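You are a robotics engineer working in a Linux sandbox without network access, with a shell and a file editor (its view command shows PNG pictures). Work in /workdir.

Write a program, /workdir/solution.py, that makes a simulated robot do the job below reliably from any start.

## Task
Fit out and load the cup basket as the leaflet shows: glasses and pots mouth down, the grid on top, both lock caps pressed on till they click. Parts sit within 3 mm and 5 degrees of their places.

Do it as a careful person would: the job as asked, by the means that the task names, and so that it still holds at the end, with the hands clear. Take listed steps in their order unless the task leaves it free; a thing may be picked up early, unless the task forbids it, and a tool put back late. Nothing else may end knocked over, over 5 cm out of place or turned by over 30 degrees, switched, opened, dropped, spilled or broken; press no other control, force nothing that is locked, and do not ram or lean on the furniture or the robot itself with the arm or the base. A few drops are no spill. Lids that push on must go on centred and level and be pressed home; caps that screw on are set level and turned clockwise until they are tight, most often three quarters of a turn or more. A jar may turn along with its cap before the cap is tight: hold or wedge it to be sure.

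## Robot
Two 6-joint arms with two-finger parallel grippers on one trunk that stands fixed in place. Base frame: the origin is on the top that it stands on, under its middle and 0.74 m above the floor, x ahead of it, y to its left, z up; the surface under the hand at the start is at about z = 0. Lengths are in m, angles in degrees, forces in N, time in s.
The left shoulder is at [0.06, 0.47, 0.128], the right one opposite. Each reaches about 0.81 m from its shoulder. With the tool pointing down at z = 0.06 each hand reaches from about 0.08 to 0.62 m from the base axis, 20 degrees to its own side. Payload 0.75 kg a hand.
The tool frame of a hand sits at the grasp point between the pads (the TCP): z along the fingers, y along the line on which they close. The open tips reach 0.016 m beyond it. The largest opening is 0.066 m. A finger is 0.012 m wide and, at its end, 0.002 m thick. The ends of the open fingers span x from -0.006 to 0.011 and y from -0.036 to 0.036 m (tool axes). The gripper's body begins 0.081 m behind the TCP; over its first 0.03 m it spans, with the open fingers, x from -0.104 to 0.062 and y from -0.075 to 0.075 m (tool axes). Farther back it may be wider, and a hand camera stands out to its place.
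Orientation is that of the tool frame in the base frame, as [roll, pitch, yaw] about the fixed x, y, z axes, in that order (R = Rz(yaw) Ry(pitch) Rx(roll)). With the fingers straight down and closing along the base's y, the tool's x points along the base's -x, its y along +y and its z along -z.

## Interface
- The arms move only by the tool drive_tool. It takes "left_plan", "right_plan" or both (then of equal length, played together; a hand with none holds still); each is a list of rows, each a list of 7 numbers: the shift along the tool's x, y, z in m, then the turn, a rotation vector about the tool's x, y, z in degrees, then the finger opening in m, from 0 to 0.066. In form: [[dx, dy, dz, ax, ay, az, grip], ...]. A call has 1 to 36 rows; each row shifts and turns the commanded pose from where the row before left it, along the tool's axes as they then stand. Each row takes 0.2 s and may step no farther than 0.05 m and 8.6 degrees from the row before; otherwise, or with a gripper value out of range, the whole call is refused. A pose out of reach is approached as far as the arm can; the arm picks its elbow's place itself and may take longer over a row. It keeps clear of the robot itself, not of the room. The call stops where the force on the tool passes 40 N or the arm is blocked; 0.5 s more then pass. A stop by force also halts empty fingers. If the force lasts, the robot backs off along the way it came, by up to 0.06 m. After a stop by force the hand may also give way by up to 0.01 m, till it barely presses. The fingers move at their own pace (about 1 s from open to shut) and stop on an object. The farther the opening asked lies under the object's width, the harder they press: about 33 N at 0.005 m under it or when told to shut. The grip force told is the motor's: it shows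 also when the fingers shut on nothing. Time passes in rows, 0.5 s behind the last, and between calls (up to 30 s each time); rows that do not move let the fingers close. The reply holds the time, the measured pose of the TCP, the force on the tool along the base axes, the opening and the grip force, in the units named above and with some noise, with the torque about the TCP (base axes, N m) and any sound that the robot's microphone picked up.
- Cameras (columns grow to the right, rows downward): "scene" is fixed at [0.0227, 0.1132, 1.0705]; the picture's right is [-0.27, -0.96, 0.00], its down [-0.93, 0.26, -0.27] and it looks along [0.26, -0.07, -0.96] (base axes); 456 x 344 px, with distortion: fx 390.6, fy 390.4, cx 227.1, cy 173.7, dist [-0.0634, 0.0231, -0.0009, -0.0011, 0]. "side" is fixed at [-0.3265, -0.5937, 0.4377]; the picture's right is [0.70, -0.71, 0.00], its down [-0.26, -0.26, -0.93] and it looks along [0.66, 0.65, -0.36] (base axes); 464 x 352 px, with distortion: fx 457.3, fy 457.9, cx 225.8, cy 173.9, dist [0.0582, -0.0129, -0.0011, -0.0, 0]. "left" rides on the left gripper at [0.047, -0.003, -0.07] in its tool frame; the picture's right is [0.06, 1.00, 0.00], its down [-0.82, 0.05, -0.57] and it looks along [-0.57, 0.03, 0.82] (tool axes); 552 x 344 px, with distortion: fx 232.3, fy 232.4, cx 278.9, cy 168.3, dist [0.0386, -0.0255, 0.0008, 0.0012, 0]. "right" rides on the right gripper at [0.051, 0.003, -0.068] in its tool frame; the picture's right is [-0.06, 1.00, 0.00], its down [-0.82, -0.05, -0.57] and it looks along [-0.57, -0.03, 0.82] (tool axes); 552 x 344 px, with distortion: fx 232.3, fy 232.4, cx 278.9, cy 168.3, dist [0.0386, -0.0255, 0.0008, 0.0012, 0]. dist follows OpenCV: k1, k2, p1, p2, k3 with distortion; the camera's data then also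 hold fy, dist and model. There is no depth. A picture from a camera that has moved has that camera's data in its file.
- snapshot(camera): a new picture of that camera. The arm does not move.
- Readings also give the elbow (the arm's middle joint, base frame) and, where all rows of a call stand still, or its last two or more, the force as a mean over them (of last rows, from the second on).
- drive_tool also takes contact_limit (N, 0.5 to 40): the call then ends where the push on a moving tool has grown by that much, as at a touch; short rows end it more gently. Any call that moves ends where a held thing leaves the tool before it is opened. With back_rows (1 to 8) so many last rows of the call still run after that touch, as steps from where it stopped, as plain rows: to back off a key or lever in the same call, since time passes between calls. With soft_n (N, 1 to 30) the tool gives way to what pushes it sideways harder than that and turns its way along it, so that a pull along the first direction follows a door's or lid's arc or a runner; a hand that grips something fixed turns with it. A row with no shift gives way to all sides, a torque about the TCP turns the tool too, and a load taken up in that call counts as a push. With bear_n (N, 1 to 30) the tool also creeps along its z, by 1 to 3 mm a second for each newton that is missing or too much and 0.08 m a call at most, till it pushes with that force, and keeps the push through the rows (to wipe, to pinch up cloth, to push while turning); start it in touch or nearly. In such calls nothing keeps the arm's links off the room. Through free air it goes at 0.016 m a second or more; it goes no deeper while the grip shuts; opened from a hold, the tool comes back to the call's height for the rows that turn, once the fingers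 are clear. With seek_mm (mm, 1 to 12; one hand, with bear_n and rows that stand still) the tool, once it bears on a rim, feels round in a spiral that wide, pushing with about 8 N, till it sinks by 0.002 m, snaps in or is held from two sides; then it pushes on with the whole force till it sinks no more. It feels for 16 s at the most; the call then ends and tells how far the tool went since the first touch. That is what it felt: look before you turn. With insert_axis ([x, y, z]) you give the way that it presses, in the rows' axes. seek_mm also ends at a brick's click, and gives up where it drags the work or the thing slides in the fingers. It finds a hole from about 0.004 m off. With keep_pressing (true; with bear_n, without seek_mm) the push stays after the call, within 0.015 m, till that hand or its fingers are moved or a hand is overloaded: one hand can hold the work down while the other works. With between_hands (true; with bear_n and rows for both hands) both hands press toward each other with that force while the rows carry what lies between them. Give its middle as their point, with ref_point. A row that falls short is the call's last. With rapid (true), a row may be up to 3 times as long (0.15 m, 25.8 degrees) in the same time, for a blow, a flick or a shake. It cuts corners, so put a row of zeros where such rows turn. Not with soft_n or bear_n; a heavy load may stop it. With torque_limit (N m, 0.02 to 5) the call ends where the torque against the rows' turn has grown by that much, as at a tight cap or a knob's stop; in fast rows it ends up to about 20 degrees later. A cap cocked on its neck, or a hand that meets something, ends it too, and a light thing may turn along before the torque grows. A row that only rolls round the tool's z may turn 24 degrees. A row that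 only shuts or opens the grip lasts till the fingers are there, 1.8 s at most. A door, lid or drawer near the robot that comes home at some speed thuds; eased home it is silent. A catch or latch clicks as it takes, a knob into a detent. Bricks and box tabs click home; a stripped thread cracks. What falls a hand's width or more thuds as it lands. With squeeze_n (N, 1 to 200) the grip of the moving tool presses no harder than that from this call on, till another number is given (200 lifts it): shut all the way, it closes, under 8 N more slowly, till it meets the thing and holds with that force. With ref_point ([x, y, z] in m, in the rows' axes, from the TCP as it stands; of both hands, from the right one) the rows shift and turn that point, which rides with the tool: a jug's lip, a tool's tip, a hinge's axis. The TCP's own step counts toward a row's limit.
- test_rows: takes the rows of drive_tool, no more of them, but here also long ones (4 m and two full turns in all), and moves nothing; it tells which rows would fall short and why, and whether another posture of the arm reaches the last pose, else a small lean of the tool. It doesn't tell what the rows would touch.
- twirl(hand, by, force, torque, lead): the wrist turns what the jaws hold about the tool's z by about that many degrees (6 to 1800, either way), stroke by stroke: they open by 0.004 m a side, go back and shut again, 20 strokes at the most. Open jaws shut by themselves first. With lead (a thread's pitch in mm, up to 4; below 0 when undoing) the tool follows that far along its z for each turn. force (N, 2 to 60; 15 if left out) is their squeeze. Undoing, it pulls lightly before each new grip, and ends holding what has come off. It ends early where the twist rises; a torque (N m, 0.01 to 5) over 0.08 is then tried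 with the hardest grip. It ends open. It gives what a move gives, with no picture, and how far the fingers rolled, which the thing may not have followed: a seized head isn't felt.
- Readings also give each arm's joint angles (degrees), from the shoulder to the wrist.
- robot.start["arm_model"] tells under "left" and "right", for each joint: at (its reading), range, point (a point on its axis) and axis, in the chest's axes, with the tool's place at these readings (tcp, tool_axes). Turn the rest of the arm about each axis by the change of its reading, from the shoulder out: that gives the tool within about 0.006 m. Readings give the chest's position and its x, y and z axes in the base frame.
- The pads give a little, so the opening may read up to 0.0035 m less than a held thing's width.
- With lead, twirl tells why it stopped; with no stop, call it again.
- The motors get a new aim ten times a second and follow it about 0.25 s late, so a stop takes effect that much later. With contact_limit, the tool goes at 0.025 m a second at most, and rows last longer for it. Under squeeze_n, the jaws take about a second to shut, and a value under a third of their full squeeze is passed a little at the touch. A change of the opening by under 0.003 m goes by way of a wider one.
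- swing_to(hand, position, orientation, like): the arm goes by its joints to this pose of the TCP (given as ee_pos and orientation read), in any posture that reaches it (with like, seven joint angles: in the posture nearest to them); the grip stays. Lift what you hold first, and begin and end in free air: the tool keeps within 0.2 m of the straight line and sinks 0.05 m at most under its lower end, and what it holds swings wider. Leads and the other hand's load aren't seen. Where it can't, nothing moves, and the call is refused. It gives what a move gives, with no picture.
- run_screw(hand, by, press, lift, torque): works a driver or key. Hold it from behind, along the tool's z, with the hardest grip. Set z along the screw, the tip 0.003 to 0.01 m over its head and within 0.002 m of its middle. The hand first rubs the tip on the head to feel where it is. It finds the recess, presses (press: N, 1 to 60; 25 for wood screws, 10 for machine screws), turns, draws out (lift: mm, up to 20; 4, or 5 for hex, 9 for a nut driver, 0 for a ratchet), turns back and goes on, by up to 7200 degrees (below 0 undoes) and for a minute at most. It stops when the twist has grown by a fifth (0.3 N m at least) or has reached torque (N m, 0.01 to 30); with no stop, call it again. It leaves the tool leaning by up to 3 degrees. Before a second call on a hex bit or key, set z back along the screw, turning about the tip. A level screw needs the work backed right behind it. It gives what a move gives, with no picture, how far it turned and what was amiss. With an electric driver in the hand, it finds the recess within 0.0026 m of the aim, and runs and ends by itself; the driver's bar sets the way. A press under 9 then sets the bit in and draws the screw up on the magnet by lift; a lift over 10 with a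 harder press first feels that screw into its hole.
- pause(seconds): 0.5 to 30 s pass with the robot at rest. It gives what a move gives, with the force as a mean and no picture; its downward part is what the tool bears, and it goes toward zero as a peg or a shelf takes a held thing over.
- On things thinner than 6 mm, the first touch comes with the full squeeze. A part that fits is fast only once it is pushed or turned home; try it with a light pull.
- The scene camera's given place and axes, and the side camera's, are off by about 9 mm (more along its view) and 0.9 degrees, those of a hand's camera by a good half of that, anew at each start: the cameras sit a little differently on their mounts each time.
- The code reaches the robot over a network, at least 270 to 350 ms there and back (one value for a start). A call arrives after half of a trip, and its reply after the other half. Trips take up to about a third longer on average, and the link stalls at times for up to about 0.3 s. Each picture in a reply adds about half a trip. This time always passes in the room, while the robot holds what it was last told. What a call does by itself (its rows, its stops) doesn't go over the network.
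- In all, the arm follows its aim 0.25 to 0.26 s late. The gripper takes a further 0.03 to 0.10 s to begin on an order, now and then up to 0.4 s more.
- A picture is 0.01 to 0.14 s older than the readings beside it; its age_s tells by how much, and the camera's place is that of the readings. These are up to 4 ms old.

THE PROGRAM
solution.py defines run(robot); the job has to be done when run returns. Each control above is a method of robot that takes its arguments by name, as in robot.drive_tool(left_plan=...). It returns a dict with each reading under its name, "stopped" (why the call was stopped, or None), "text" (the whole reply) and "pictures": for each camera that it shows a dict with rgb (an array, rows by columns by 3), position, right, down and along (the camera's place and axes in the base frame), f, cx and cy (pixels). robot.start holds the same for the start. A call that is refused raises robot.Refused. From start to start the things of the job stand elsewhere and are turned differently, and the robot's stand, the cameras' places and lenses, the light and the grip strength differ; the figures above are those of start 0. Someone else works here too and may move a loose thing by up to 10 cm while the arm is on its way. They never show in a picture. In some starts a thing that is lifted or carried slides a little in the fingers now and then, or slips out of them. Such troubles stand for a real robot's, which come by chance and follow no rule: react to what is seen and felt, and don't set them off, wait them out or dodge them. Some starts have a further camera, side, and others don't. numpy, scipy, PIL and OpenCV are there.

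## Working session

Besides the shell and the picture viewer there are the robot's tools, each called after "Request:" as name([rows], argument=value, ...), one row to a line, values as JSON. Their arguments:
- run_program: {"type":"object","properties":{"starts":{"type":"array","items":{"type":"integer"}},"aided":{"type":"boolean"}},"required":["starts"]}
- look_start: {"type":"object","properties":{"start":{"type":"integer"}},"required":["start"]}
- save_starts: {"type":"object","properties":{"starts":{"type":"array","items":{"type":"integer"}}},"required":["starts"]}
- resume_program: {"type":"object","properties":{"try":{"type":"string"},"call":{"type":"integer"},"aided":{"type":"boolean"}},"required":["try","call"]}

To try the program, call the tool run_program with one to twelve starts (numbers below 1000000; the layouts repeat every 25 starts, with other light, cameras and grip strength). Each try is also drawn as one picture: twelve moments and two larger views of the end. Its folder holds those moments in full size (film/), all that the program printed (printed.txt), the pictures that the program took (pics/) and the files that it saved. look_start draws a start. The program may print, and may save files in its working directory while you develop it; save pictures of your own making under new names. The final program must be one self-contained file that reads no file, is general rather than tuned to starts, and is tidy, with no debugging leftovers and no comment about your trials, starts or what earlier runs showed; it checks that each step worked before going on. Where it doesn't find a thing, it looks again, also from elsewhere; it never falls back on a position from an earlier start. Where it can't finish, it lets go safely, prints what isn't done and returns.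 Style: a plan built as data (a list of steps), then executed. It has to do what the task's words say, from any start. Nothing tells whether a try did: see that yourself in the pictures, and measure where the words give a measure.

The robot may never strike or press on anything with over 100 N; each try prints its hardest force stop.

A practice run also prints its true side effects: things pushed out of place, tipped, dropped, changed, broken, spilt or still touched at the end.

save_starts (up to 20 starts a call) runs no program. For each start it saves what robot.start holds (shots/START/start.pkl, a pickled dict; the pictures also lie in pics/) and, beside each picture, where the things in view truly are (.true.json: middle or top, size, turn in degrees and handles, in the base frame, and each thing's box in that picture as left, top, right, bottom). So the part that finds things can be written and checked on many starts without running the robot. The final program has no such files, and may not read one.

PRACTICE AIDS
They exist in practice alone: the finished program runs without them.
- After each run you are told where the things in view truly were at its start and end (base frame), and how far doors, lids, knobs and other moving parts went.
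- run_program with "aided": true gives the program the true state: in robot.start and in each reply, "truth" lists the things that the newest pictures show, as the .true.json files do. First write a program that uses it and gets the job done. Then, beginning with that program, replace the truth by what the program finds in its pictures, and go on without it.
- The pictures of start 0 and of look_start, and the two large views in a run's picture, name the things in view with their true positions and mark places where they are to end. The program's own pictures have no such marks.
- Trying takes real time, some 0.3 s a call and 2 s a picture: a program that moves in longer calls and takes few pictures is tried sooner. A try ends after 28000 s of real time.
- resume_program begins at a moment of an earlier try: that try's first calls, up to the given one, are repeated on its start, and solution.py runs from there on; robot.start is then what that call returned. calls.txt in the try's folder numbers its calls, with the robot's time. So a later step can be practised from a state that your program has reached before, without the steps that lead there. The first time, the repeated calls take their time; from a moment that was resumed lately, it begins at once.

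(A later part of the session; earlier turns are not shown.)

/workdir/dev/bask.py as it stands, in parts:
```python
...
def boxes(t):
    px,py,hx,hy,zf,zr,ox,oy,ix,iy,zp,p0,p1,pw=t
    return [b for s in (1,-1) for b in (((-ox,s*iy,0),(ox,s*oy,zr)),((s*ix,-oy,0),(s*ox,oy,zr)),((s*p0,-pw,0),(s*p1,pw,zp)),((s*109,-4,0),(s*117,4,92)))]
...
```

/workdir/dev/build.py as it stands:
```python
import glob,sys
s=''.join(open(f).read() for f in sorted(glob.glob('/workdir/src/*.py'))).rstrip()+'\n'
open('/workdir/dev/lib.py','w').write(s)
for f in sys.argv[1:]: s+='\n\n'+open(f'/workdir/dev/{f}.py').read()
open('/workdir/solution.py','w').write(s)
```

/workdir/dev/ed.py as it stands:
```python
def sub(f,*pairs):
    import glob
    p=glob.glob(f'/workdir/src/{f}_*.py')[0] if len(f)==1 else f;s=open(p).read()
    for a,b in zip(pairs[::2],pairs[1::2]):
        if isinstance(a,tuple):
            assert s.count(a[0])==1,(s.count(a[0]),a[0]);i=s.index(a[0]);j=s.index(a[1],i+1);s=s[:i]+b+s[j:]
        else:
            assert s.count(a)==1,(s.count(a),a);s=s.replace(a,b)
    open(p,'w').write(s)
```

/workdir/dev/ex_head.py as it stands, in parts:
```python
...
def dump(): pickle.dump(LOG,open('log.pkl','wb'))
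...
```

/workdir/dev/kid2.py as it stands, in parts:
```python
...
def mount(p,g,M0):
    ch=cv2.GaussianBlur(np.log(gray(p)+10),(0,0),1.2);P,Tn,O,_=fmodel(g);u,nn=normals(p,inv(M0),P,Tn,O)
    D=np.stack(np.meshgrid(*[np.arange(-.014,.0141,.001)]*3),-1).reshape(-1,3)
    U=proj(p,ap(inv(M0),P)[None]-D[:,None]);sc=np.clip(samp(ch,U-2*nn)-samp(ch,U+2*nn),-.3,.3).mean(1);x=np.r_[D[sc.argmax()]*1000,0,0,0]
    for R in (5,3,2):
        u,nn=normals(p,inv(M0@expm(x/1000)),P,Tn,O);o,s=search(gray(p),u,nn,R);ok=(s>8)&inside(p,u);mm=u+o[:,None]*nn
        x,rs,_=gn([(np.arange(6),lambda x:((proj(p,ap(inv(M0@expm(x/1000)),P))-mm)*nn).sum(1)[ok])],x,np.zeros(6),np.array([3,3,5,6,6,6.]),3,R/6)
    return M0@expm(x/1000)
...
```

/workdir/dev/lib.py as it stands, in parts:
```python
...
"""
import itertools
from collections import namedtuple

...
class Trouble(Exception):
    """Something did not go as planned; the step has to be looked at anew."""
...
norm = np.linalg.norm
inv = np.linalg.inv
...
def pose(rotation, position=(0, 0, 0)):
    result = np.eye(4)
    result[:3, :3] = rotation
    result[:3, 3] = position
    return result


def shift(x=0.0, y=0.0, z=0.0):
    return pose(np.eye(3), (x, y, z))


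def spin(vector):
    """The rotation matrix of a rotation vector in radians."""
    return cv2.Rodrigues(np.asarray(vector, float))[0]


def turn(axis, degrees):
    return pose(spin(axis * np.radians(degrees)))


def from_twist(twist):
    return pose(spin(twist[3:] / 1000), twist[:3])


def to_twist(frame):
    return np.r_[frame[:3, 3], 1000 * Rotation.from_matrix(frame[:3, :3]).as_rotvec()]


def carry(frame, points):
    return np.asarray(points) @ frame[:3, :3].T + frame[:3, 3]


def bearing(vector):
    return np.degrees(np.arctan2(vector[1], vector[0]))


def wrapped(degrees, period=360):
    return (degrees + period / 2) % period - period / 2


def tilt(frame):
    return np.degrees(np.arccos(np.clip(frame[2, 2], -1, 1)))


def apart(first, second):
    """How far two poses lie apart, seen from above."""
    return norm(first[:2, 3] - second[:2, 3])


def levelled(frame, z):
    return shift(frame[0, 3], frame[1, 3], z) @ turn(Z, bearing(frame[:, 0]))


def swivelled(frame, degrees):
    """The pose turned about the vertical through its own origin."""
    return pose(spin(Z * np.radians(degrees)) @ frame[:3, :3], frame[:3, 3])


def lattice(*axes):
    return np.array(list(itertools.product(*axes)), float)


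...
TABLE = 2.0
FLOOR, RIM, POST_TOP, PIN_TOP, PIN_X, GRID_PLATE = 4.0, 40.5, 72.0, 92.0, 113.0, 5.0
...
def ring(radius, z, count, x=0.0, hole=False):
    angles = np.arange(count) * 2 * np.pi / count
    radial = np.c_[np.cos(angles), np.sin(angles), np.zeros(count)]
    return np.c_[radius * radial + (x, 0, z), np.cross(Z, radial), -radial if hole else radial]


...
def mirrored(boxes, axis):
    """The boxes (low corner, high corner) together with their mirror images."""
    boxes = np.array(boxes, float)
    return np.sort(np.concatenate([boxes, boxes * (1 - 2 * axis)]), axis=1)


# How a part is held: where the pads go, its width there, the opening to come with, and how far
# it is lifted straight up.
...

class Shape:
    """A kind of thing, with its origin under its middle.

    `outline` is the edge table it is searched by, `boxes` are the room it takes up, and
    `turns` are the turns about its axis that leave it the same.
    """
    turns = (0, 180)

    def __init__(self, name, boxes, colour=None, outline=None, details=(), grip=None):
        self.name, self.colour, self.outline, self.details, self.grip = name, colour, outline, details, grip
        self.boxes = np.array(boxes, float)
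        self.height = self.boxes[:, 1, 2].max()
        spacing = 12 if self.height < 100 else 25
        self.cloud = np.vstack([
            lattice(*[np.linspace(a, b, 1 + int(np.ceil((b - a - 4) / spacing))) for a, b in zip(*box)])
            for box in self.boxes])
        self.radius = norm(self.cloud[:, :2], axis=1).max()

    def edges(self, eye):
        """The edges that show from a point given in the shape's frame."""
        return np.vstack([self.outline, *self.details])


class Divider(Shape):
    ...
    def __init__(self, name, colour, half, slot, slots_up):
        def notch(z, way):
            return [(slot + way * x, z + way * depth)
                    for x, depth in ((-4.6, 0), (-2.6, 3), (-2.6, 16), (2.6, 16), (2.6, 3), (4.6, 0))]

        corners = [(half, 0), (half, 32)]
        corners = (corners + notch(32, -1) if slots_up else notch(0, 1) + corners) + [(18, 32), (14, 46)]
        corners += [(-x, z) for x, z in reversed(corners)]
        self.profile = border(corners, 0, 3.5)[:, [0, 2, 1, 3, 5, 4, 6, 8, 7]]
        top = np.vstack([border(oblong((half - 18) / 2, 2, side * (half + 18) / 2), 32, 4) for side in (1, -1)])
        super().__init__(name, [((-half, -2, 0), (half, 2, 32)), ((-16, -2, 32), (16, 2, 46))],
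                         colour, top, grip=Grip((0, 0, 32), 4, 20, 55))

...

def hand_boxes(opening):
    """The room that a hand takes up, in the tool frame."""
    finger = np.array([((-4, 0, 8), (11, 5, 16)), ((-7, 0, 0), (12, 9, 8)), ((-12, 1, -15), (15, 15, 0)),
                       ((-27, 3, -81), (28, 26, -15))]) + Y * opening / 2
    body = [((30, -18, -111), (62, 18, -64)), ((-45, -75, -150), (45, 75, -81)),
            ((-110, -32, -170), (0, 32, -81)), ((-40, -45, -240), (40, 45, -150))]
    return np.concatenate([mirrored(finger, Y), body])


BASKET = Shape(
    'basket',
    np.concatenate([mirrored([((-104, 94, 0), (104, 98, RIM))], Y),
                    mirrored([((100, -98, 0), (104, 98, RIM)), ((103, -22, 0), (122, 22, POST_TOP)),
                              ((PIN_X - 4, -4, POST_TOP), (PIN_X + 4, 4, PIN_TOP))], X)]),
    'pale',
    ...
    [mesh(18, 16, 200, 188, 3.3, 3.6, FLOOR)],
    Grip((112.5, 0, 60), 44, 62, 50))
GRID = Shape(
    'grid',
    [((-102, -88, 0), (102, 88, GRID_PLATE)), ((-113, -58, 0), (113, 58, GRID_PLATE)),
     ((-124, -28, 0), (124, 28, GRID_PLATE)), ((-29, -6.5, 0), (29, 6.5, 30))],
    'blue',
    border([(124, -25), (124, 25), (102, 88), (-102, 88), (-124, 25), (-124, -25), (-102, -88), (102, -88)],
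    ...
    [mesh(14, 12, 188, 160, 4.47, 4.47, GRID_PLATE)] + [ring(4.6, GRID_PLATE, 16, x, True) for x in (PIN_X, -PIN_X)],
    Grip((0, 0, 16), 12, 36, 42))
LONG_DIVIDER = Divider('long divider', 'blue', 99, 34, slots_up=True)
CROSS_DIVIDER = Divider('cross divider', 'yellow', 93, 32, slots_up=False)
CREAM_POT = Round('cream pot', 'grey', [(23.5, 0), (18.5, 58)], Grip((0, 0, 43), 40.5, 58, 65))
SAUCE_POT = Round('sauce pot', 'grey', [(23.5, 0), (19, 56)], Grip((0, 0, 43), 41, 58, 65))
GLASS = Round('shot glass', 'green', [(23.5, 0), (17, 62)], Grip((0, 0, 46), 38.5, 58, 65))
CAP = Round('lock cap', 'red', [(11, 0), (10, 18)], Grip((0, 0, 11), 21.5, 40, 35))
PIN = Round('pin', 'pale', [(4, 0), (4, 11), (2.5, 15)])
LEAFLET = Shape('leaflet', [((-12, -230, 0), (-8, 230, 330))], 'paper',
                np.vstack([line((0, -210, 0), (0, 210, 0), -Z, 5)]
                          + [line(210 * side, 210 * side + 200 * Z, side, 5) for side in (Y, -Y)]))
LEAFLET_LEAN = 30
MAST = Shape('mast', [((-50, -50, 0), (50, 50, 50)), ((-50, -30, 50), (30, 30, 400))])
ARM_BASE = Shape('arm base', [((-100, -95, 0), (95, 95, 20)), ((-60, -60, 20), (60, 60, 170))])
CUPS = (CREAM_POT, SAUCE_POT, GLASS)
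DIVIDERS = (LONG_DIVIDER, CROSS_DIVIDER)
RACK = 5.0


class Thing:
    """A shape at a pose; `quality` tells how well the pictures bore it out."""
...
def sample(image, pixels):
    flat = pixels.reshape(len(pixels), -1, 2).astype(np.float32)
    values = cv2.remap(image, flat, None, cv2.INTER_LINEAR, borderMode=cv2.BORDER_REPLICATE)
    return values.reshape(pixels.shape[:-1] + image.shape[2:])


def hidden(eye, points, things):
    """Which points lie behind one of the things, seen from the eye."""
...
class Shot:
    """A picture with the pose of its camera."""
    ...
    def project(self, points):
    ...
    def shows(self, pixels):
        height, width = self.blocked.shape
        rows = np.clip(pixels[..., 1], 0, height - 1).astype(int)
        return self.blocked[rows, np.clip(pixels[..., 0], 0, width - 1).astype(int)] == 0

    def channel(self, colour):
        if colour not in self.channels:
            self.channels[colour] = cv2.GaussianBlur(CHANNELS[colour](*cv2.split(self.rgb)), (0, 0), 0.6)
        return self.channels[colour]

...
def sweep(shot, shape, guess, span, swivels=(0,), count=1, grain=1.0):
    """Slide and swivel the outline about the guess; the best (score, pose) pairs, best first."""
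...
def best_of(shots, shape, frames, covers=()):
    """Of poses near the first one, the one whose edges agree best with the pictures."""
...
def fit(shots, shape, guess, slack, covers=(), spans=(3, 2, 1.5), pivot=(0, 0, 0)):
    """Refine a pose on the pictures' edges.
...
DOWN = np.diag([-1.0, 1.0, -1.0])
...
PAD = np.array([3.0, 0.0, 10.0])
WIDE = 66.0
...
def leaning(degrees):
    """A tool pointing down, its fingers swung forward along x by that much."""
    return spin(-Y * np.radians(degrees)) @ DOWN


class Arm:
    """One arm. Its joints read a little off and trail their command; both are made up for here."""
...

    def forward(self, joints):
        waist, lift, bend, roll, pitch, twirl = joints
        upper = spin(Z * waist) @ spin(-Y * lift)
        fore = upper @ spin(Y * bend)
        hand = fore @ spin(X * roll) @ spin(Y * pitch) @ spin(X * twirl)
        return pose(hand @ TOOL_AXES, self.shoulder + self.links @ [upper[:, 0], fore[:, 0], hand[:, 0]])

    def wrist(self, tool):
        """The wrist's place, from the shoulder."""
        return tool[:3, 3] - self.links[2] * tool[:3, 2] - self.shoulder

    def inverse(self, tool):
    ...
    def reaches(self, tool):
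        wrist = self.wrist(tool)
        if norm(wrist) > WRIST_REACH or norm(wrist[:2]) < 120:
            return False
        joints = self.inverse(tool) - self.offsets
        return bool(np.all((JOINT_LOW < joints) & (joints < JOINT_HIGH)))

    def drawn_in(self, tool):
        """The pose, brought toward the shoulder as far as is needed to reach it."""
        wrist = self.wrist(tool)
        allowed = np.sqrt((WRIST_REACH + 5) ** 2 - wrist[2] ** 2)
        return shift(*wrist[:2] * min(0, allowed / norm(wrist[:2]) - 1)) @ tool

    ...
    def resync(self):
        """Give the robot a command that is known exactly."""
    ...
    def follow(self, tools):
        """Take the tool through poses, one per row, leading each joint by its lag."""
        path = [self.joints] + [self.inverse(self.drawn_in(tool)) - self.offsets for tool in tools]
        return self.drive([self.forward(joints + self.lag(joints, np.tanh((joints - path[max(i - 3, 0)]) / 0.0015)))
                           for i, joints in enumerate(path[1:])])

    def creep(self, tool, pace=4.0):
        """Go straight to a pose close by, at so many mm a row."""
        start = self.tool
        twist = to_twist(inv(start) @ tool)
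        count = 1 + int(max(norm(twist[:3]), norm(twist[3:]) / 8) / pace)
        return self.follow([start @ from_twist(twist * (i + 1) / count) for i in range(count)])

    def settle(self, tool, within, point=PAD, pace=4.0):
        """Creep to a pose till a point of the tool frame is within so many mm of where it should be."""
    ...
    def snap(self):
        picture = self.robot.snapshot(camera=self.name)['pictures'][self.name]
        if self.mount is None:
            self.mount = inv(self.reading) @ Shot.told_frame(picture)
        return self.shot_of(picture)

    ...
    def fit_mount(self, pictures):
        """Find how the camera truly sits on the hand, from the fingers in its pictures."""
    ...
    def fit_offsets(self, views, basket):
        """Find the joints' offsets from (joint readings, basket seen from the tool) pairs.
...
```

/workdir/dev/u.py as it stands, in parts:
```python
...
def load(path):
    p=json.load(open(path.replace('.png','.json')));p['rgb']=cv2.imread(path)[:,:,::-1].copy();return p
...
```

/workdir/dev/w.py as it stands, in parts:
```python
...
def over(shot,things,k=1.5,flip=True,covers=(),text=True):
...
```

View /workdir/v/a.png

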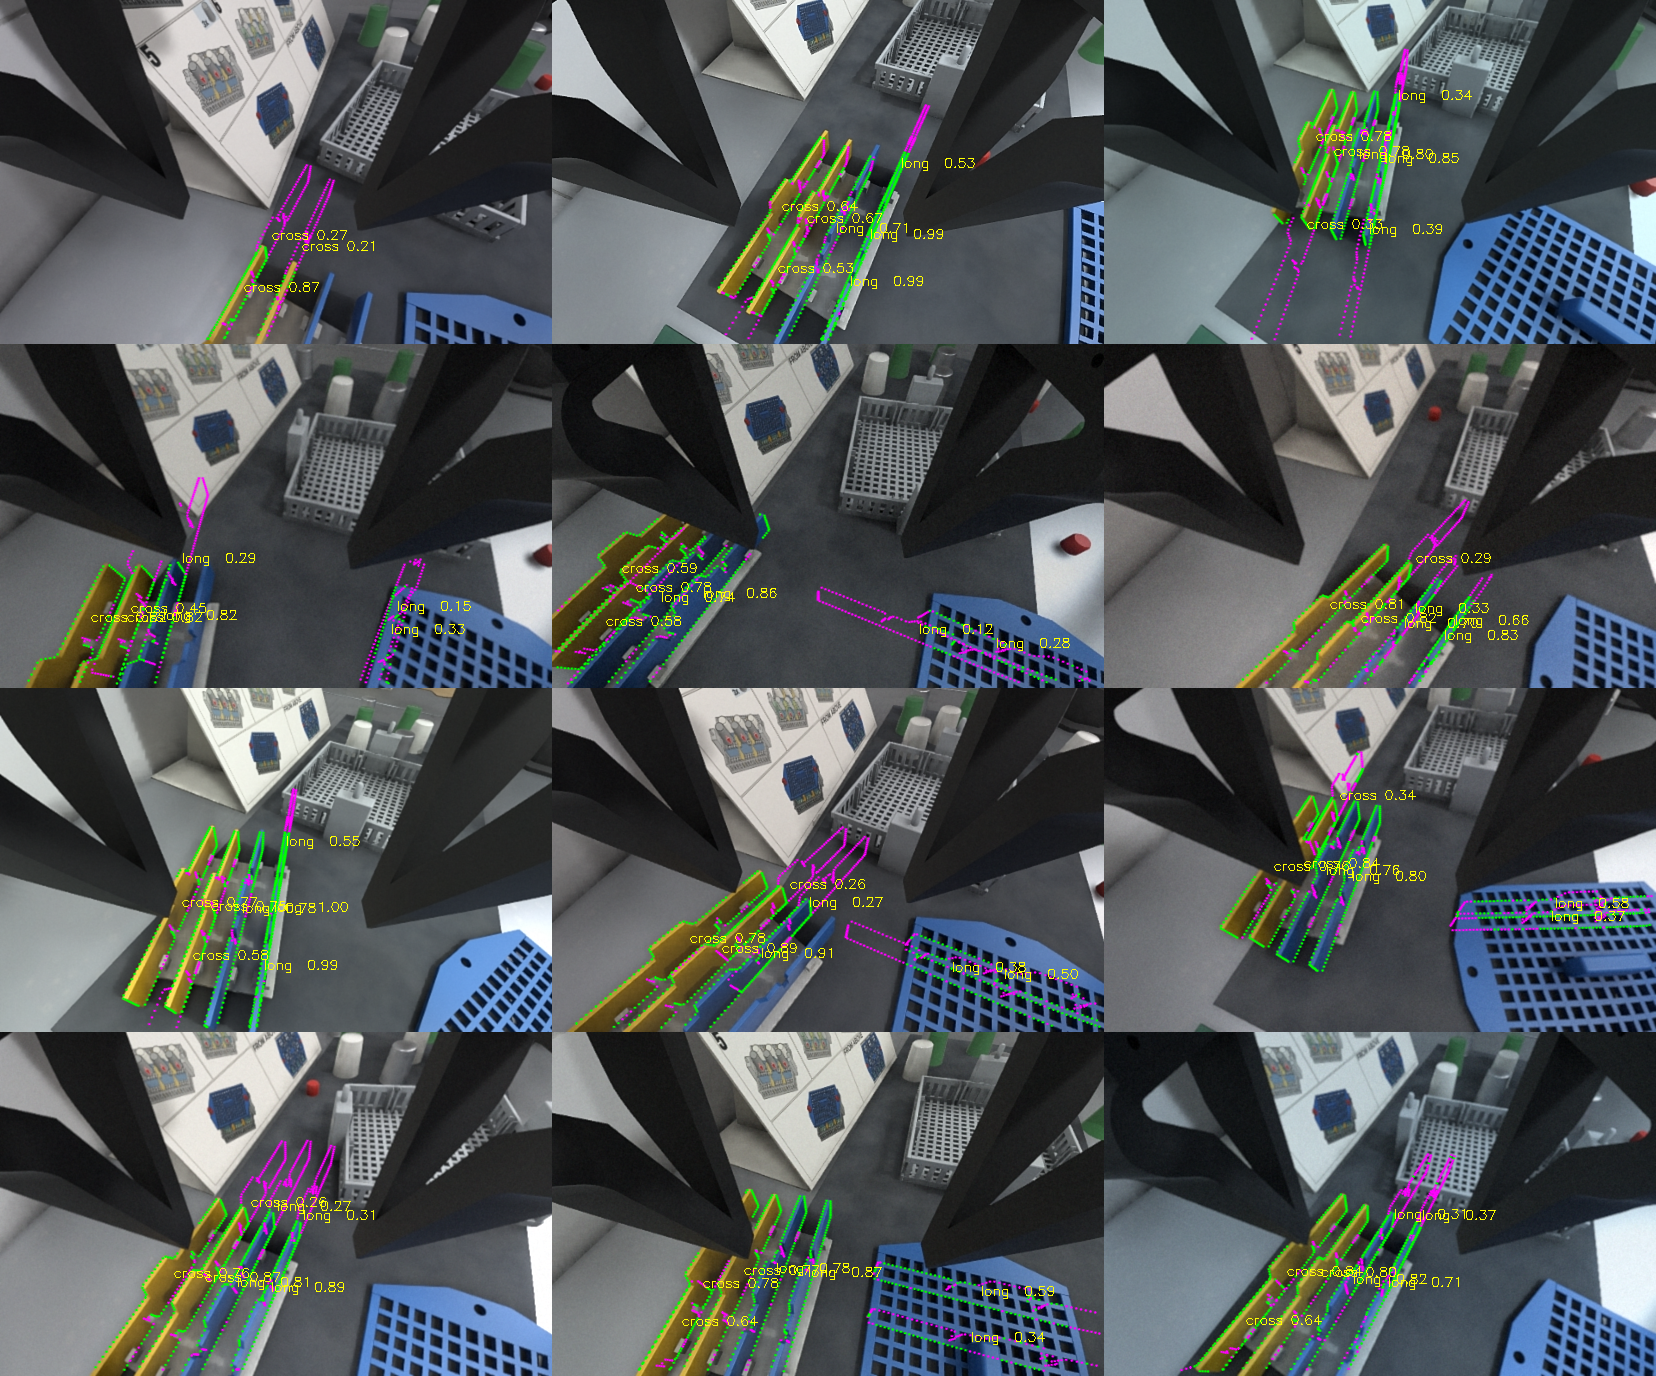

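```bash
cd /workdir && df -h . | tail -1; ls runs/015_start7 runs/004_start10 runs/004_start10/pics | head -30
./py - <<'E'
from ed import sub
sub('b',('# How a part is held','class Shape'),'''# How a part is handled: the places for the pads, its width there, the opening to come with, how
# high over its place it may first touch, and how far off (x, y) it may be at that height.
Grip = namedtuple('Grip', 'points width opening entry play')


''',
'Grip((0, 0, 32), 4, 20, 55)','Grip([(0, 0, 34)], 4, 20, 37, (0.6, 1.5))',
'Grip((112.5, 0, 60), 44, 62, 50)','Grip([(112.5, 0, 60), (-112.5, 0, 60)], 44, 62, 40, (2, 2))',
'Grip((0, 0, 16), 12, 36, 42)','Grip([(0, 0, 16)], 12, 36, 20, (1, 1))',
'Grip((0, 0, 43), 40.5, 58, 65)','Grip([(0, 0, 43)], 40.5, 58, 46, (1.2, 1.2))',
'Grip((0, 0, 43), 41, 58, 65)','Grip([(0, 0, 43)], 41, 58, 46, (1.2, 1.2))',
'Grip((0, 0, 46), 38.5, 58, 65)','Grip([(0, 0, 46)], 38.5, 58, 46, (1.2, 1.2))',
'Grip((0, 0, 11), 21.5, 40, 35)','Grip([(0, 0, 11)], 21.5, 40, 15, (0.7, 0.7))',
'LEAFLET_LEAN = 30\n','LEAFLET_LEAN = 30\n',
'RACK = 5.0\n','''RACK = 5.0
STOCK = {GRID: 1, LONG_DIVIDER: 2, CROSS_DIVIDER: 2, GLASS: 3, CREAM_POT: 3, SAUCE_POT: 3, CAP: 2}
''',
'''def hand_boxes(opening):''','''@functools.lru_cache(maxsize=None)
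def hand_shape(opening):''',
'''    return np.concatenate([mirrored(finger, Y), body])''','''    return Shape('hand', np.concatenate([mirrored(finger, Y), body]))''',
'''        self.radius = norm(self.cloud[:, :2], axis=1).max()
''','''        self.corners = np.vstack([lattice(*box.T) for box in self.boxes])
        self.radius = norm(self.cloud[:, :2], axis=1).max()
''',
'GRID = Shape(','BASKET_RIM = Shape(\'basket\', BASKET.boxes, BASKET.colour, BASKET.outline, [np.zeros((0, 9))])\nGRID = Shape(')
sub('a','import itertools\n','import functools\nimport itertools\n')
sub('d','''    def forward(self, joints):''','''    def bulk(self, tool):
        """The hand and its load as things, with the tool at the given pose."""
        if self.load is None:
            return [Thing(hand_shape(round(self.opening)), tool)]
        return [Thing(hand_shape(round(self.load.shape.grip.width)), tool), Thing(self.load.shape, tool @ self.load.frame)]

    def forward(self, joints):''')
E
cat > src/e_planner.py <<'E'
# ---------------------------------------------------------------- planning

SAFE_HEIGHT = 112.0
LOOK_BACK = shift(z=-120)
LEANS = (0, 10, -10, 20, -20, 28, 35)

# A way to hold a part: the part's pose, turned to suit, and the tool's pose in the part's frame.
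Hold = namedtuple('Hold', 'cost frame tool')


def cloud_of(things):
    return np.vstack([carry(thing.frame, thing.shape.cloud) for thing in things])


def lowest(things):
    return min(carry(thing.frame, thing.shape.corners)[:, 2].min() for thing in things)


def clearance(things, cloud):
    """How far the things keep from a cloud of points, up to 40 mm."""
    least = 40.0
    for thing in things:
        low, high = thing.shape.boxes.transpose(1, 0, 2)
        local = (cloud - thing.frame[:3, 3]) @ thing.frame[:3, :3]
        local = local[np.all((low.min(0) - 40 < local) & (local < high.max(0) + 40), axis=1), None]
        outside = np.maximum(low - local, local - high)
        least = (norm(np.maximum(outside, 0), axis=2) + np.minimum(outside.max(2), 0)).min(initial=least)
    return least


def joint_path(arm, stations):
    """Poses a row apart that lead through the stations, given as joint angles."""
    tools = []
    for start, end in zip(stations, stations[1:]):
        marks = [arm.forward(joints) for joints in np.linspace(start, end, 5)]
        twists = np.array([to_twist(inv(a) @ b) for a, b in zip(marks, marks[1:])])
        rows = max(norm(twists[:, :3], axis=1).sum() / 28, norm(twists[:, 3:], axis=1).sum() / 100)
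        shares = np.linspace(0, 1, int(np.ceil(rows)) + 1)[1:]
        shares -= 0.06 * np.sin(2 * np.pi * shares)
        tools += [arm.forward(start + share * (end - start)) for share in shares]
    return tools


def route(arm, goal, cloud):
    """A free way to the goal. Longer ways pass over everything that may stand on the table."""
    ends = [arm.tool, arm.drawn_in(goal)]
    margins = [min(clearance(arm.bulk(tool), cloud), 22) - 2 for tool in ends]

    def free(tool):
        bulk, distances = arm.bulk(tool), [apart(tool, end) for end in ends]
        return ((min(distances) < 45 or lowest(bulk) > SAFE_HEIGHT - 8)
                and clearance(bulk, cloud) >= min(20, *np.add(margins, np.divide(distances, 10))))

    for height, tuck in [(0, 0)] + list(itertools.product((SAFE_HEIGHT, 160, 220), (0, 0.15, 0.3))):
        first, last = (arm.inverse(arm.drawn_in(shift(z=max(0, height - lowest(arm.bulk(tool)))) @ tool))
                       for tool in ends)
        middle = arm.forward((first + last) / 2)
        detour = [arm.inverse(shift(*-tuck * arm.wrist(middle)[:2]) @ middle)] if tuck else []
        tools = joint_path(arm, [arm.inverse(ends[0]), first, *detour, last, arm.inverse(ends[1])])
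        if all(map(free, tools)):
            return tools
    raise Trouble(f'the {arm.name} arm has no free way')


def viewpoint(arm, target, distance, dip, things, heading=None):
    """A free tool pose whose camera looks at the target from about that distance, dip and heading."""
    radial = bearing(target - arm.shoulder)
    cloud = cloud_of(things)
    tall = [thing for thing in things if thing.shape in (LEAFLET, MAST)]
    options = lattice(radial + np.arange(-120, 121, 12), range(30, 91, 8), distance * np.array([0.85, 1, 1.15, 1.3, 1.5]),
                      (17, 25))
    off_heading = options[:, 0] - radial if heading is None else 2 * wrapped(options[:, 0] - heading, 180)
    costs = (off_heading / 40) ** 2 + (((options[:, 1:] - (dip, distance, 17)) / (12, 45, 8)) ** 2).sum(1)
    for azimuth, slope, length, off_axis in options[np.argsort(costs + abs(options[:, 0] - radial) / 60)]:
        rotation = spin(Z * np.radians(azimuth)) @ leaning(90 - slope - off_axis)
        eye = target - length * rotation @ spin(-Y * np.radians(off_axis)) @ Z
        tool = pose(rotation, eye - rotation @ arm.mount[:3, 3])
        if (arm.reaches(tool) and lowest(arm.bulk(tool)) > SAFE_HEIGHT and clearance(arm.bulk(tool), cloud) > 38
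                and not hidden(eye, target + lattice((-40, 40), (-40, 40), (0,)), tall).all()):
            return tool
    raise Trouble(f'the {arm.name} hand has no view of {target.round()}')


def grips_of(shape):
    """The (cost, tool pose in the shape's frame) pairs with which a shape can be held."""
    return [((lean / 14) ** 2 + abs(point[0]) / 10, shift(*point) @ pose(leaning(lean)) @ shift(*-PAD))
            for point in shape.grip.points for lean in LEANS]


def best_hold(arm, shape, frame, grip, cloud, taking):
    """The best turn of a grip for taking a part from a pose or leaving it there; None if none will do."""
    hand = hand_shape(round(shape.grip.opening if taking else shape.grip.width + 10))
    holds = []
    for degrees in shape.turns:
        tool = frame @ turn(Z, degrees) @ grip
        raised = shift(z=shape.grip.entry + 4) @ tool
        if arm.reaches(raised) and arm.reaches(tool):
            away = arm.drawn_in(tool @ LOOK_BACK if taking else shift(z=20) @ raised)
            gap = clearance([Thing(hand, tool)], cloud)
            if gap > 4 and clearance([Thing(hand, raised), Thing(hand, away)], cloud) > 8:
                joints = arm.inverse(raised)
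                holds.append(Hold(60 / gap + joints[5] ** 2 / 3 + 0.6 / joints[2] ** 2, frame @ turn(Z, degrees), grip))
    return min(holds, key=lambda hold: hold.cost, default=None)


E
cat > src/f_bench.py <<'E'
# ---------------------------------------------------------------- the work place

# Heading, dip and distance of the views of the basket on which an arm calibrates itself.
CALIBRATION_VIEWS = ((55, 54, 320), (20, 38, 280), (25, 62, 260), (55, 70, 240), (88, 62, 280), (88, 38, 300),
                     (50, 38, 250))
SURVEY_SPOTS = [(x, y) for x in (430, 300, 170, 560, 60) for y in (-340, -150, 0, 150, 340)]
STANDING = (3, 3, 2, 3, 3, 20)


def same_pose(first, second, millimetres):
    return apart(first, second) < millimetres and abs(bearing((inv(first) @ second)[:, 0])) < millimetres / 2


def nudged(frame, along, across, step):
    """The pose, followed by copies that are slid along its x and y."""
    slides = lattice(np.arange(-along, along + 0.1, step), np.arange(-across, across + 0.1, step))
    return [frame] + [frame @ shift(x, y) for x, y in slides]


def pot_kind(shot, frame):
    """A cream pot is evenly bright; a steel pot mirrors the light in patches."""
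    points = np.vstack([ring(radius, CREAM_POT.height - 1, 16)[:, :3] for radius in (5, 10, 14)])
    pixels = shot.project(carry(frame, points))
    dim, bright = np.percentile(sample(shot.channel('grey'), pixels[shot.shows(pixels)]), (8, 92))
    return CREAM_POT if dim > 0.8 * bright else SAUCE_POT


class Bench:
    """What is known of the work place, and how the arms get about in it and look at it."""

    def __init__(self, robot):
        self.robot = robot
        self.arms = [Arm(robot, 'left'), Arm(robot, 'right')]
        self.fixed = [Thing(MAST, shift())] + [Thing(ARM_BASE, shift(*arm.shoulder[:2])) for arm in self.arms]
        self.basket = self.leaflet = None
        self.scene_error = shift()
        self.loose = []
        self.fitted = {}

    def other(self, arm):
        return self.arms[arm is self.arms[0]]

    def contents(self):
        return [Thing(part.shape, self.basket.frame @ part.frame) for part in self.fitted.values()]

    def standing(self):
        return self.fixed + ([self.leaflet, self.basket] if self.basket else []) + self.contents() + self.loose

    def around(self, arm):
        """Everything but the arm's own hand and load."""
        other = self.other(arm)
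        return self.standing() + other.bulk(other.tool)

    def go(self, arm, tool):
        if not arm.aim_known:
            arm.resync()
        tools = route(arm, tool, cloud_of(self.around(arm)))
        arm.trim *= 0.85 ** len(tools)
        arm.follow(tools)

    def rest(self, arm):
        tool = pose(DOWN, arm.shoulder + (220, -40 * arm.side, 100))
        if apart(tool, arm.tool) > 30:
            self.go(arm, tool)

    def aim_camera(self, arm, target, distance, dip, heading=None, reserved=()):
        tool = viewpoint(arm, np.array(target, float), distance, dip, self.around(arm) + list(reserved), heading)
        if norm(to_twist(inv(arm.tool) @ tool) / (1, 1, 1, 5, 5, 5)) > 25:
            self.go(arm, tool)

    def overview(self):
        for arm in self.arms:
            self.rest(arm)
        shot = Shot(self.robot.snapshot(camera='scene')['pictures']['scene'])
        shot.frame = self.scene_error @ shot.frame
        return shot

    # ------------------------------------------------------------ the basket

    def track_basket(self, shot, guess, covers=()):
        """The basket's pose if it is close to the guess, else None."""
        frame = best_of([shot], BASKET, nudged(guess, 6, 6, 1.2), covers)
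        found = fit([shot], BASKET, frame, (2, 2, 2, 8, 8, 8), covers, spans=(4, 3, 2, 1.5))
        rim = fit([shot], BASKET_RIM, found.frame, [0.01] * 6, covers, spans=(1.5,))
        return found.frame if min(found.quality, rim.quality) > 0.6 else None

    def search_basket(self, shot, covers=(), tips=(0,)):
        """Search for the basket; the camera may truly be tipped by the given angles (mrad)."""
        told, options = shot.frame, []
        for about_x, about_y in lattice(tips, tips):
            centre = shift(*self.basket.frame[:3, 3])
            error = centre @ from_twist(np.array([0, 0, 0, about_x, about_y, 0])) @ inv(centre)
            shot.frame = error @ told
            score, frame = sweep(shot, BASKET, levelled(self.basket.frame, TABLE), 140, range(-40, 41, 2), grain=1.5)[0]
            options.append((score, inv(error) @ frame))
        shot.frame = told
        slack = np.r_[6, 6, 3, 8, 8, 20] + max(tips) * np.r_[0.1, 0.1, 0.1, 0.5, 0.5, 0.2]
        for _, frame in sorted(options, key=lambda option: -option[0])[:4]:
            frame = fit([shot], BASKET_RIM, frame, slack, covers, spans=(6, 4, 3, 2)).frame
            frame = self.track_basket(shot, frame, covers)
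            if frame is not None:
                return frame
        return None

    def sight_basket(self, shot, covers=(), tips=(0,)):
        frame = self.track_basket(shot, levelled(self.basket.frame, TABLE), covers)
        return self.search_basket(shot, covers, tips) if frame is None else frame

    def paired_views(self, arm):
        """Pictures from both hands, set in the frame in which this arm sees the basket."""
        covers = self.contents() + self.loose
        far = self.other(arm).snap()
        seen = self.sight_basket(far, covers + arm.bulk(arm.tool))
        if seen is not None and not same_pose(seen, self.basket.frame, 8):
            self.basket.frame = seen
            raise Trouble('the basket has been moved')
        near = arm.snap()
        own = self.track_basket(near, self.basket.frame, covers + arm.bulk(arm.tool)[1:])
        if own is None:
            raise Trouble('the basket is not made out')
        self.basket.frame = own
        if seen is None:
            return [near]
        far.frame = own @ inv(seen) @ far.frame
        far.covers = arm.bulk(arm.tool)[:1]
        return [near, far]

    # ------------------------------------------------------------ calibration

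    def calibrate(self):
        """Find the basket and the leaflet, and by them how the hands and their cameras truly sit."""
        pictures = [[arm.snap().picture] for arm in self.arms]
        scene = self.overview()
        for arm, taken in zip(self.arms, pictures):
            arm.fit_mount(taken + [arm.snap().picture])
        leaflet = sweep(scene, LEAFLET, shift(510, 0, 0) @ turn(Y, LEAFLET_LEAN), 180)[0][1]
        frame = sweep(scene, BASKET, shift(340, 0, TABLE), 220, range(0, 180, 2))[0][1]
        self.leaflet = Thing(LEAFLET, leaflet)
        self.basket = Thing(BASKET, swivelled(frame, 180 * (frame[:2, 1].sum() < 0)))
        shots = []
        for arm in self.arms:
            shots += self.calibrate_arm(arm)
            self.aim_camera(arm, carry(self.basket.frame, 20 * Z), 340, 46)
        self.align_waists()
        for arm, joints, shot in shots:
            shot.frame = arm.forward(joints + arm.offsets) @ arm.mount
        shots = [shot for _, _, shot in shots]
        slides = [shift(x, y) @ leaflet for x, y in np.vstack([(0, 0), lattice(range(-60, 61, 3), range(-60, 61, 3))])]
        self.leaflet.frame = best_of(shots, LEAFLET, slides, [self.basket])
        self.scene_error = self.leaflet.frame @ inv(leaflet) @ self.scene_error

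    def calibrate_arm(self, arm):
        views, shots = [], []
        for heading, dip, distance in CALIBRATION_VIEWS * 3:
            self.aim_camera(arm, carry(self.basket.frame, 20 * Z), distance, dip, -arm.side * heading)
            shot = arm.snap()
            if len(views) < 2:
                frame = self.search_basket(shot, tips=(0, -70, 70))
            else:
                frame = self.sight_basket(shot)
            if frame is None:
                continue
            shots.append((arm, arm.joints, shot))
            views.append((arm.joints, inv(arm.tool) @ frame))
            while True:
                self.basket.frame, misfit = arm.fit_offsets(views, levelled(frame, TABLE))
                if misfit < 1.5 or len(views) == 1:
                    break
                del views[0]
            if len(views) == len(CALIBRATION_VIEWS):
                return shots
        raise Trouble(f'the {arm.name} arm could not be calibrated')

    def align_waists(self):
        """Find the waist joints' offsets, which only show in where the two hands see the basket."""
        frames = [self.sight_basket(arm.snap()) for arm in self.arms]
        if any(frame is None for frame in frames):
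            raise Trouble('the basket is not made out')
        effects = [np.r_[np.cross(Z, frame[:3, 3] - arm.shoulder)[:2], 200] for arm, frame in zip(self.arms, frames)]
        slopes = np.c_[effects[0], -effects[1]]
        difference = np.r_[(frames[1] - frames[0])[:2, 3], 0.2 * to_twist(inv(frames[0]) @ frames[1])[5]]
        angles = np.linalg.lstsq(slopes, difference, rcond=None)[0]
        if norm(slopes @ angles - difference) > 3:
            raise Trouble('the hands disagree on the basket')
        for arm, angle in zip(self.arms, angles):
            arm.offsets[0] += angle
        self.basket.frame = shift(*effects[0][:2] * angles[0]) @ swivelled(frames[0], np.degrees(angles[0]))

    # ------------------------------------------------------------ loose parts

    def missing(self):
        known = self.loose + list(self.fitted.values()) + [arm.load for arm in self.arms if arm.load]
        return [shape for shape, count in STOCK.items() if sum(thing.shape is shape for thing in known) < count]

    def in_the_open(self, shot, shape, frame):
        """Whether a part could stand there, and the picture would show nearly all of it."""
        points = carry(frame, shape.outline[::3, :3])
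        shown = shot.shows(shot.project(points)) & ~hidden(shot.eye, points, self.fixed + [self.leaflet])
        in_basket = np.all(abs((inv(self.basket.frame) @ frame)[:2, 3]) < (110, 104))
        return shown.mean() > 0.85 and not in_basket and abs(frame[1, 3]) < 520

    def detect(self, shot, spot, span, shapes):
        """Enter the parts of these shapes that stand around the spot; returns them."""
        found = []
        for shape in dict.fromkeys(SAUCE_POT if shape is CREAM_POT else shape for shape in shapes):
            is_round = isinstance(shape, Round)
            guess = shift(*spot[:2], RACK if shape in DIVIDERS else TABLE)
            for score, frame in sweep(shot, shape, guess, span, (0,) if is_round else range(0, 180, 2), 2 * STOCK[shape] + 1):
                if score < (0.62 if is_round else 0.4) or not self.in_the_open(shot, shape, frame):
                    continue
                kind = pot_kind(shot, frame) if shape is SAUCE_POT else shape
                if not is_round:
                    frame = best_of([shot], kind, nudged(frame, 12, 6, 1.2))
                thing = fit([shot], kind, frame, STANDING, [self.basket])
                if thing.quality > (0.4 if is_round else 0.65) and clearance(found, cloud_of([thing])) > 1:
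                    found.append(thing)
        self.loose = found + [thing for thing in self.loose if clearance(found, cloud_of([thing])) > 1]
        return found

    def inspect(self, spot, shapes):
        """Look down on a spot of the table with the nearer hand."""
        arm = self.arms[int(spot[1] < 0)]
        self.rest(self.other(arm))
        try:
            self.aim_camera(arm, (*spot[:2], 30), 330, 80)
        except Trouble:
            return
        self.detect(arm.snap(), spot, 200, shapes)

    def survey(self):
        """Look for the parts that are not accounted for: first where the overview hints at one, then all over."""
        scene = self.overview()
        rounds = [shape for shape in STOCK if isinstance(shape, Round)]
        for shape in sorted(self.missing(), key=lambda shape: shape is LONG_DIVIDER):
            swivels = (0,) if shape in rounds else range(0, 180, 4)
            for _, frame in sweep(scene, shape, shift(330, 0, TABLE), 480, swivels, 3 * STOCK[shape]):
                if (shape in self.missing() and self.in_the_open(scene, shape, frame)
                        and all(apart(frame, thing.frame) > 25 for thing in self.loose)):
                    self.inspect(frame[:2, 3], (DIVIDERS if shape in DIVIDERS else (shape,) * (shape is GRID)) + tuple(rounds))
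        for spot in SURVEY_SPOTS:
            if self.missing():
                self.inspect(spot, self.missing())


E
cat > src/g_job.py <<'E'
# ---------------------------------------------------------------- the job

# A part and its place in the basket, whose x runs from post to post and whose y points to the back row.
Step = namedtuple('Step', 'shape x y z turn')

PLAN = (
    [Step(LONG_DIVIDER, 0, y, FLOOR, 0) for y in (32, -32)]
    + [Step(CROSS_DIVIDER, x, 0, FLOOR, 90) for x in (34, -34)]
    + [Step(CREAM_POT, x, 64, FLOOR, 0) for x in (-68, 0, 68)]
    + [Step(SAUCE_POT, x, 0, FLOOR, 0) for x in (-68, 0, 68)]
    + [Step(GLASS, x, -64, FLOOR, 0) for x in (-68, 0, 68)]
    + [Step(GRID, 0, 0, POST_TOP, 0)]
    + [Step(CAP, x, 0, POST_TOP + GRID_PLATE, 0) for x in (-PIN_X, PIN_X)])

Move = namedtuple('Move', 'cost arm thing take leave')


def place_of(step):
    return shift(step.x, step.y, step.z) @ turn(Z, step.turn)


class Job(Bench):
    """Takes the parts to their places."""

    def best_move(self, things, goal):
        """The easiest way for one arm to take one of the things to the goal; None if there is none."""
        shape, moves = things[0].shape, []
        for thing in things:
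            cloud = cloud_of([other for other in self.standing() if other is not thing])
            for arm, (cost, grip) in itertools.product(self.arms, grips_of(shape)):
                take = best_hold(arm, shape, thing.frame, grip, cloud, taking=True)
                leave = take and best_hold(arm, shape, goal, grip, cloud, taking=False)
                if leave:
                    moves.append(Move(cost + take.cost + leave.cost, arm, thing, take, leave))
        return min(moves, key=lambda move: move.cost, default=None)

    def watch(self, move):
        """Set the other hand where it sees the basket and is out of the way of this move."""
        take, leave = (hold.frame @ hold.tool for hold in (move.take, move.leave))
        shape, hand = move.thing.shape, hand_shape(round(WIDE))
        reserved = [Thing(hand, tool) for tool in (take, take @ LOOK_BACK, leave, shift(z=60) @ leave, shift(z=120) @ leave)]
        reserved.append(Thing(shape, shift(z=SAFE_HEIGHT - move.leave.frame[2, 3]) @ move.leave.frame))
        heading = bearing(move.leave.frame[:, 1]) if shape in DIVIDERS else None
        self.rest(move.arm)
        self.aim_camera(self.other(move.arm), carry(self.basket.frame, 35 * Z), 290, 38 if shape in DIVIDERS else 46,
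                        heading, reserved)

    def pick(self, arm, thing, hold):
        shape, grip = thing.shape, thing.shape.grip
        self.go(arm, hold.frame @ hold.tool @ LOOK_BACK)
        self.loose.remove(thing)
        shot = arm.snap()
        thing = fit([shot], shape, best_of([shot], shape, nudged(hold.frame, 9, 9, 1)), STANDING, self.standing())
        if thing.quality < 0.5:
            raise Trouble(f'the {shape.name} is not where it was')
        self.loose.append(thing)
        above = shift(z=shape.height - carry(hold.tool, PAD)[2] + 14)
        arm.opening = grip.opening
        arm.settle(above @ thing.frame @ hold.tool, 3, pace=14)
        self.loose.remove(thing)
        shot = arm.snap()
        thing = fit([shot], shape, best_of([shot], shape, nudged(thing.frame, 3, 3, 0.6)), STANDING, self.standing(),
                    spans=(5, 3, 2))
        if thing.quality < 0.4:
            raise Trouble(f'the {shape.name} is not where it was')
        arm.settle(above @ thing.frame @ hold.tool, 1.5)
        arm.settle(thing.frame @ hold.tool, 1.0)
        arm.grip(0)
        if not -5 < arm.width - grip.width < 3 or arm.width < 0.4:
            raise Trouble(f'the fingers missed the {shape.name}')
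        held = inv(arm.tool) @ thing.frame
        arm.load = Thing(shape, shift(*(carry(held, carry(hold.tool, PAD)) - PAD) * (1, 0, 1)) @ inv(hold.tool))
        arm.creep(shift(z=grip.entry + 4) @ arm.tool, pace=6)

    def measure_load(self, arm):
        """Find anew where the basket is and how the part sits in the fingers."""
        shots = self.paired_views(arm)
        shape, covers = arm.load.shape, [self.basket] + self.contents()
        pad = carry(inv(arm.load.frame), PAD)
        guess = arm.tool @ arm.load.frame
        slides = [guess @ shift(*pad + (x, 0, z)) @ turn(Y, degrees) @ shift(*-pad)
                  for x, z, degrees in lattice(np.r_[0:6, -5:0], np.r_[0:6, -8:0], (0, -1.5, 1.5, -3, 3))]
        slack = (2, 0.3, 2, 8, 40, 0.01 if isinstance(shape, Round) else 8)
        found = fit(shots, shape, best_of(shots, shape, slides, covers), slack, covers, spans=(4, 3, 2, 1.5), pivot=pad)
        if found.quality < 0.4:
            raise Trouble(f'the {shape.name} is not made out in the fingers')
        arm.load.frame = inv(arm.tool) @ found.frame

    def miss(self, arm, place):
        """How far the load lies from a pose in the basket, as a twist."""
        return to_twist(inv(self.basket.frame @ place) @ arm.tool @ arm.load.frame)

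    def put(self, arm, place):
        """Lower the load into its place in the basket."""
        shape, grip = arm.load.shape, arm.load.shape.grip

        def tool_at(height):
            return self.basket.frame @ shift(z=height) @ place @ inv(arm.load.frame)

        self.go(arm, tool_at(grip.entry + 24))
        self.measure_load(arm)
        for _ in range(4):
            arm.settle(tool_at(grip.entry + 4), 0.6, arm.load.frame[:3, 3])
            self.measure_load(arm)
            miss = self.miss(arm, place)
            if np.all(abs(miss[:2]) + (0, abs(miss[5]) * shape.radius / 1000) < grip.play):
                break
        if shape in CUPS:
            arm.settle(tool_at(5), 0.6, arm.load.frame[:3, 3])
        else:
            arm.creep(tool_at(grip.entry - 8), pace=2)
        self.measure_load(arm)
        miss = self.miss(arm, place)
        if miss[2] + abs(miss[4]) * shape.radius / 1000 > grip.entry - 3:
            raise Trouble(f'the {shape.name} does not go in')
        arm.creep(tool_at(-1.5), pace=3)

    def let_go(self, arm):
        grip = arm.load.shape.grip
        arm.load = None
        arm.grip(grip.width + 10)
        arm.creep(shift(z=45) @ arm.tool, pace=7)
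        arm.grip(WIDE)

    def check(self, arm, step):
        """Measure the part in its place."""
        shots = self.paired_views(arm)
        goal = self.basket.frame @ place_of(step)
        found = fit(shots, step.shape, goal, (2, 2, 2, 20, 20, 20), [self.basket] + self.contents(), spans=(5, 3, 2, 1.5))
        self.fitted[step] = Thing(step.shape, inv(self.basket.frame) @ found.frame, found.quality)

    def do(self, step):
        if not any(thing.shape is step.shape for thing in self.loose):
            self.survey()
        things = [thing for thing in self.loose if thing.shape is step.shape]
        if not things:
            raise Trouble(f'no {step.shape.name} is found')
        self.basket.frame = levelled(self.basket.frame, TABLE)
        move = self.best_move(things, self.basket.frame @ place_of(step))
        if move is None:
            raise Trouble(f'the {step.shape.name} is out of reach')
        place = inv(self.basket.frame) @ move.leave.frame
        self.watch(move)
        self.pick(move.arm, move.thing, move.take)
        self.put(move.arm, place)
        self.let_go(move.arm)
        self.check(move.arm, step)


def run(robot):
    job = Job(robot)
    job.calibrate()
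    for step in PLAN:
        job.do(step)
E
./py - <<'E'
from ed import sub
sub('c','''        self.channels = {}
''','''        self.covers = []
        self.channels = {}
''','''        if shape.details:
            covers = [*covers, Thing(shape, frame)]
''','''        covers = [*covers, *self.covers] + ([Thing(shape, frame)] if shape.details else [])
''')
E
cat > dev/dbg.py <<'E'
import os, pickle, time, traceback
np.set_printoptions(precision=1, suppress=True, linewidth=200)
_L = open('log.txt', 'w'); _T = [0]; _SH = []; _FITS = []
def log(*a): print('%4.0f' % _T[0], *a, file=_L, flush=True)
def _xy(T): return np.r_[T[:3, 3], bearing(T[:, 0]), tilt(T)]
def wrap(cls, name, before=None, after=None):
    f = cls[name] if isinstance(cls, dict) else getattr(cls, name, None)
    if f is None: return
    def g(*a, **k):
        if before: before(*a, **k)
        r = f(*a, **k)
        if after: after(r, *a, **k)
        return r
    if isinstance(cls, dict): cls[name] = g
    else: setattr(cls, name, g)
def _note(r, s, reply):
    _T[0] = reply.get('time', _T[0]); s.force = np.array(reply[s.name + '_force'])
    for l in reply.get('text', '').split('\n'):
        if any(w in l for w in ('sound', 'click', 'thud', 'heard')): log('HEARD', s.name, l[:200])
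    if reply.get('stopped'): log('STOP', s.name, reply['stopped'], _xy(s.tool), s.force, s.width)
wrap(Arm, 'note', after=_note)
def _shot(r, s, picture, frame=None):
    s.n = len(_SH); _SH.append({k: v for k, v in picture.items() if k != 'rgb'}); os.makedirs('sh', exist_ok=True)
    cv2.imwrite(f'sh/{s.n}.jpg', picture['rgb'][:, :, ::-1], [cv2.IMWRITE_JPEG_QUALITY, 97, cv2.IMWRITE_JPEG_SAMPLING_FACTOR, cv2.IMWRITE_JPEG_SAMPLING_FACTOR_444])
    _SH[-1]['frame'] = s.frame
wrap(Shot, '__init__', after=_shot)
wrap(Arm, 'shot_of', after=lambda r, s, p: _SH[r.n].update(arm=s.name, mount=s.mount, width=s.width, joints=s.joints))
def _ser(ts): return [(t.shape.name, t.frame.copy(), t.shape.boxes if t.shape.name == 'hand' else None) for t in ts]
def _fit(r, shots, shape, guess, slack, covers=(), spans=None, pivot=None):
    who = [f.name for f in traceback.extract_stack()[:-1] if f.name not in ('g', '<listcomp>', '<genexpr>', '<lambda>')][-2:]
    _FITS.append(dict(who=who, t=_T[0], shots=[(s.n, s.frame.copy(), _ser(s.covers)) for s in shots], shape='rim' if shape is BASKET_RIM else shape.name, guess=guess, slack=slack, covers=_ser(covers), frame=r.frame, q=r.quality, pivot=pivot))
    if shape is not BASKET_RIM or spans == (1.5,):
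        log('    fit#%d' % (len(_FITS) - 1), who[-1], _FITS[-1]['shape'], [s.n for s in shots], 'q%.2f' % r.quality, to_twist(inv(guess) @ r.frame) if shape is not BASKET_RIM else '')
wrap(globals(), 'fit', after=_fit)
wrap(Trouble, '__init__', before=lambda s, m: (log('TROUBLE', m), print('%.0f' % _T[0], m[:90])))
wrap(Arm, 'settle', after=lambda r, s, tool, *a, **k: log('   settle', s.name, to_twist(inv(tool) @ s.tool), 'F', s.force))
wrap(Arm, 'grip', after=lambda r, s, o: log('   grip', s.name, o, '%.1f' % s.width, 'F', s.force))
wrap(Bench, 'go', before=lambda s, a, t: log('   go', a.name, t[:3, 3], np.degrees(a.inverse(t)).round()))
wrap(Bench, 'calibrate', after=lambda r, s: log('CAL', [(1000 * a.offsets).round() for a in s.arms], _xy(s.basket.frame), 'leaflet', _xy(s.leaflet.frame), s.scene_error[:2, 3]))
wrap(Bench, 'survey', after=lambda r, s, *a: log('MAP', '; '.join('%s %s %.2f' % (t.shape.name, _xy(t.frame)[:4].round(), t.quality) for t in s.loose), 'missing', [m.name for m in s.missing()]))
wrap(Job, 'do', before=lambda s, st: log('STEP', st.shape.name, st[1:], 'cpu %.0f' % time.process_time()))
wrap(Job, 'pick', before=lambda s, a, t, h: log('  pick', a.name, _xy(t.frame), 'lean %.0f' % (180 - tilt(h.tool)), 'at', carry(h.tool, PAD), 'cost %.1f' % h.cost))
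wrap(Job, 'miss', after=lambda r, s, a, p: log('  miss', r, 'F', a.force, 'pad', carry(inv(a.load.frame), PAD), 'w %.1f' % a.width))
wrap(Job, 'check', after=lambda r, s, a, st: st in s.fitted and log('  CHECK', st.shape.name, to_twist(inv(place_of(st)) @ s.fitted[st].frame), 'q%.2f' % s.fitted[st].quality))
_run = run
def run(robot):
    try: _run(robot)
    except Exception: log(traceback.format_exc()); print(traceback.format_exc()[-350:])
    finally:
        pickle.dump((_SH, _FITS), open('fits.pkl', 'wb')); print('end t=%.0f cpu=%.0f shots=%d' % (_T[0], time.process_time(), len(_SH)))
E
cat > dev/t1.py <<'E'
PLAN[:] = PLAN[:1]
E
python3 dev/build.py dbg t1 && ./py -c "import lib"
```

```text
/dev/vda        252G  2.4G   79G   3% /
runs/004_start10:
calls.txt
film
film.png
log.pkl
pics
printed.txt
solution.py

runs/004_start10/pics:
000_left.json
000_left.png
000_right.json
000_right.png
000_scene.json
000_scene.png
000_side.json
000_side.png
005_scene.json
005_scene.png
006_side.json
006_side.png
008_right.json
008_right.png
011_right.json
011_right.png
013_right.json
013_right.png
015_right.json
015_right.png
```

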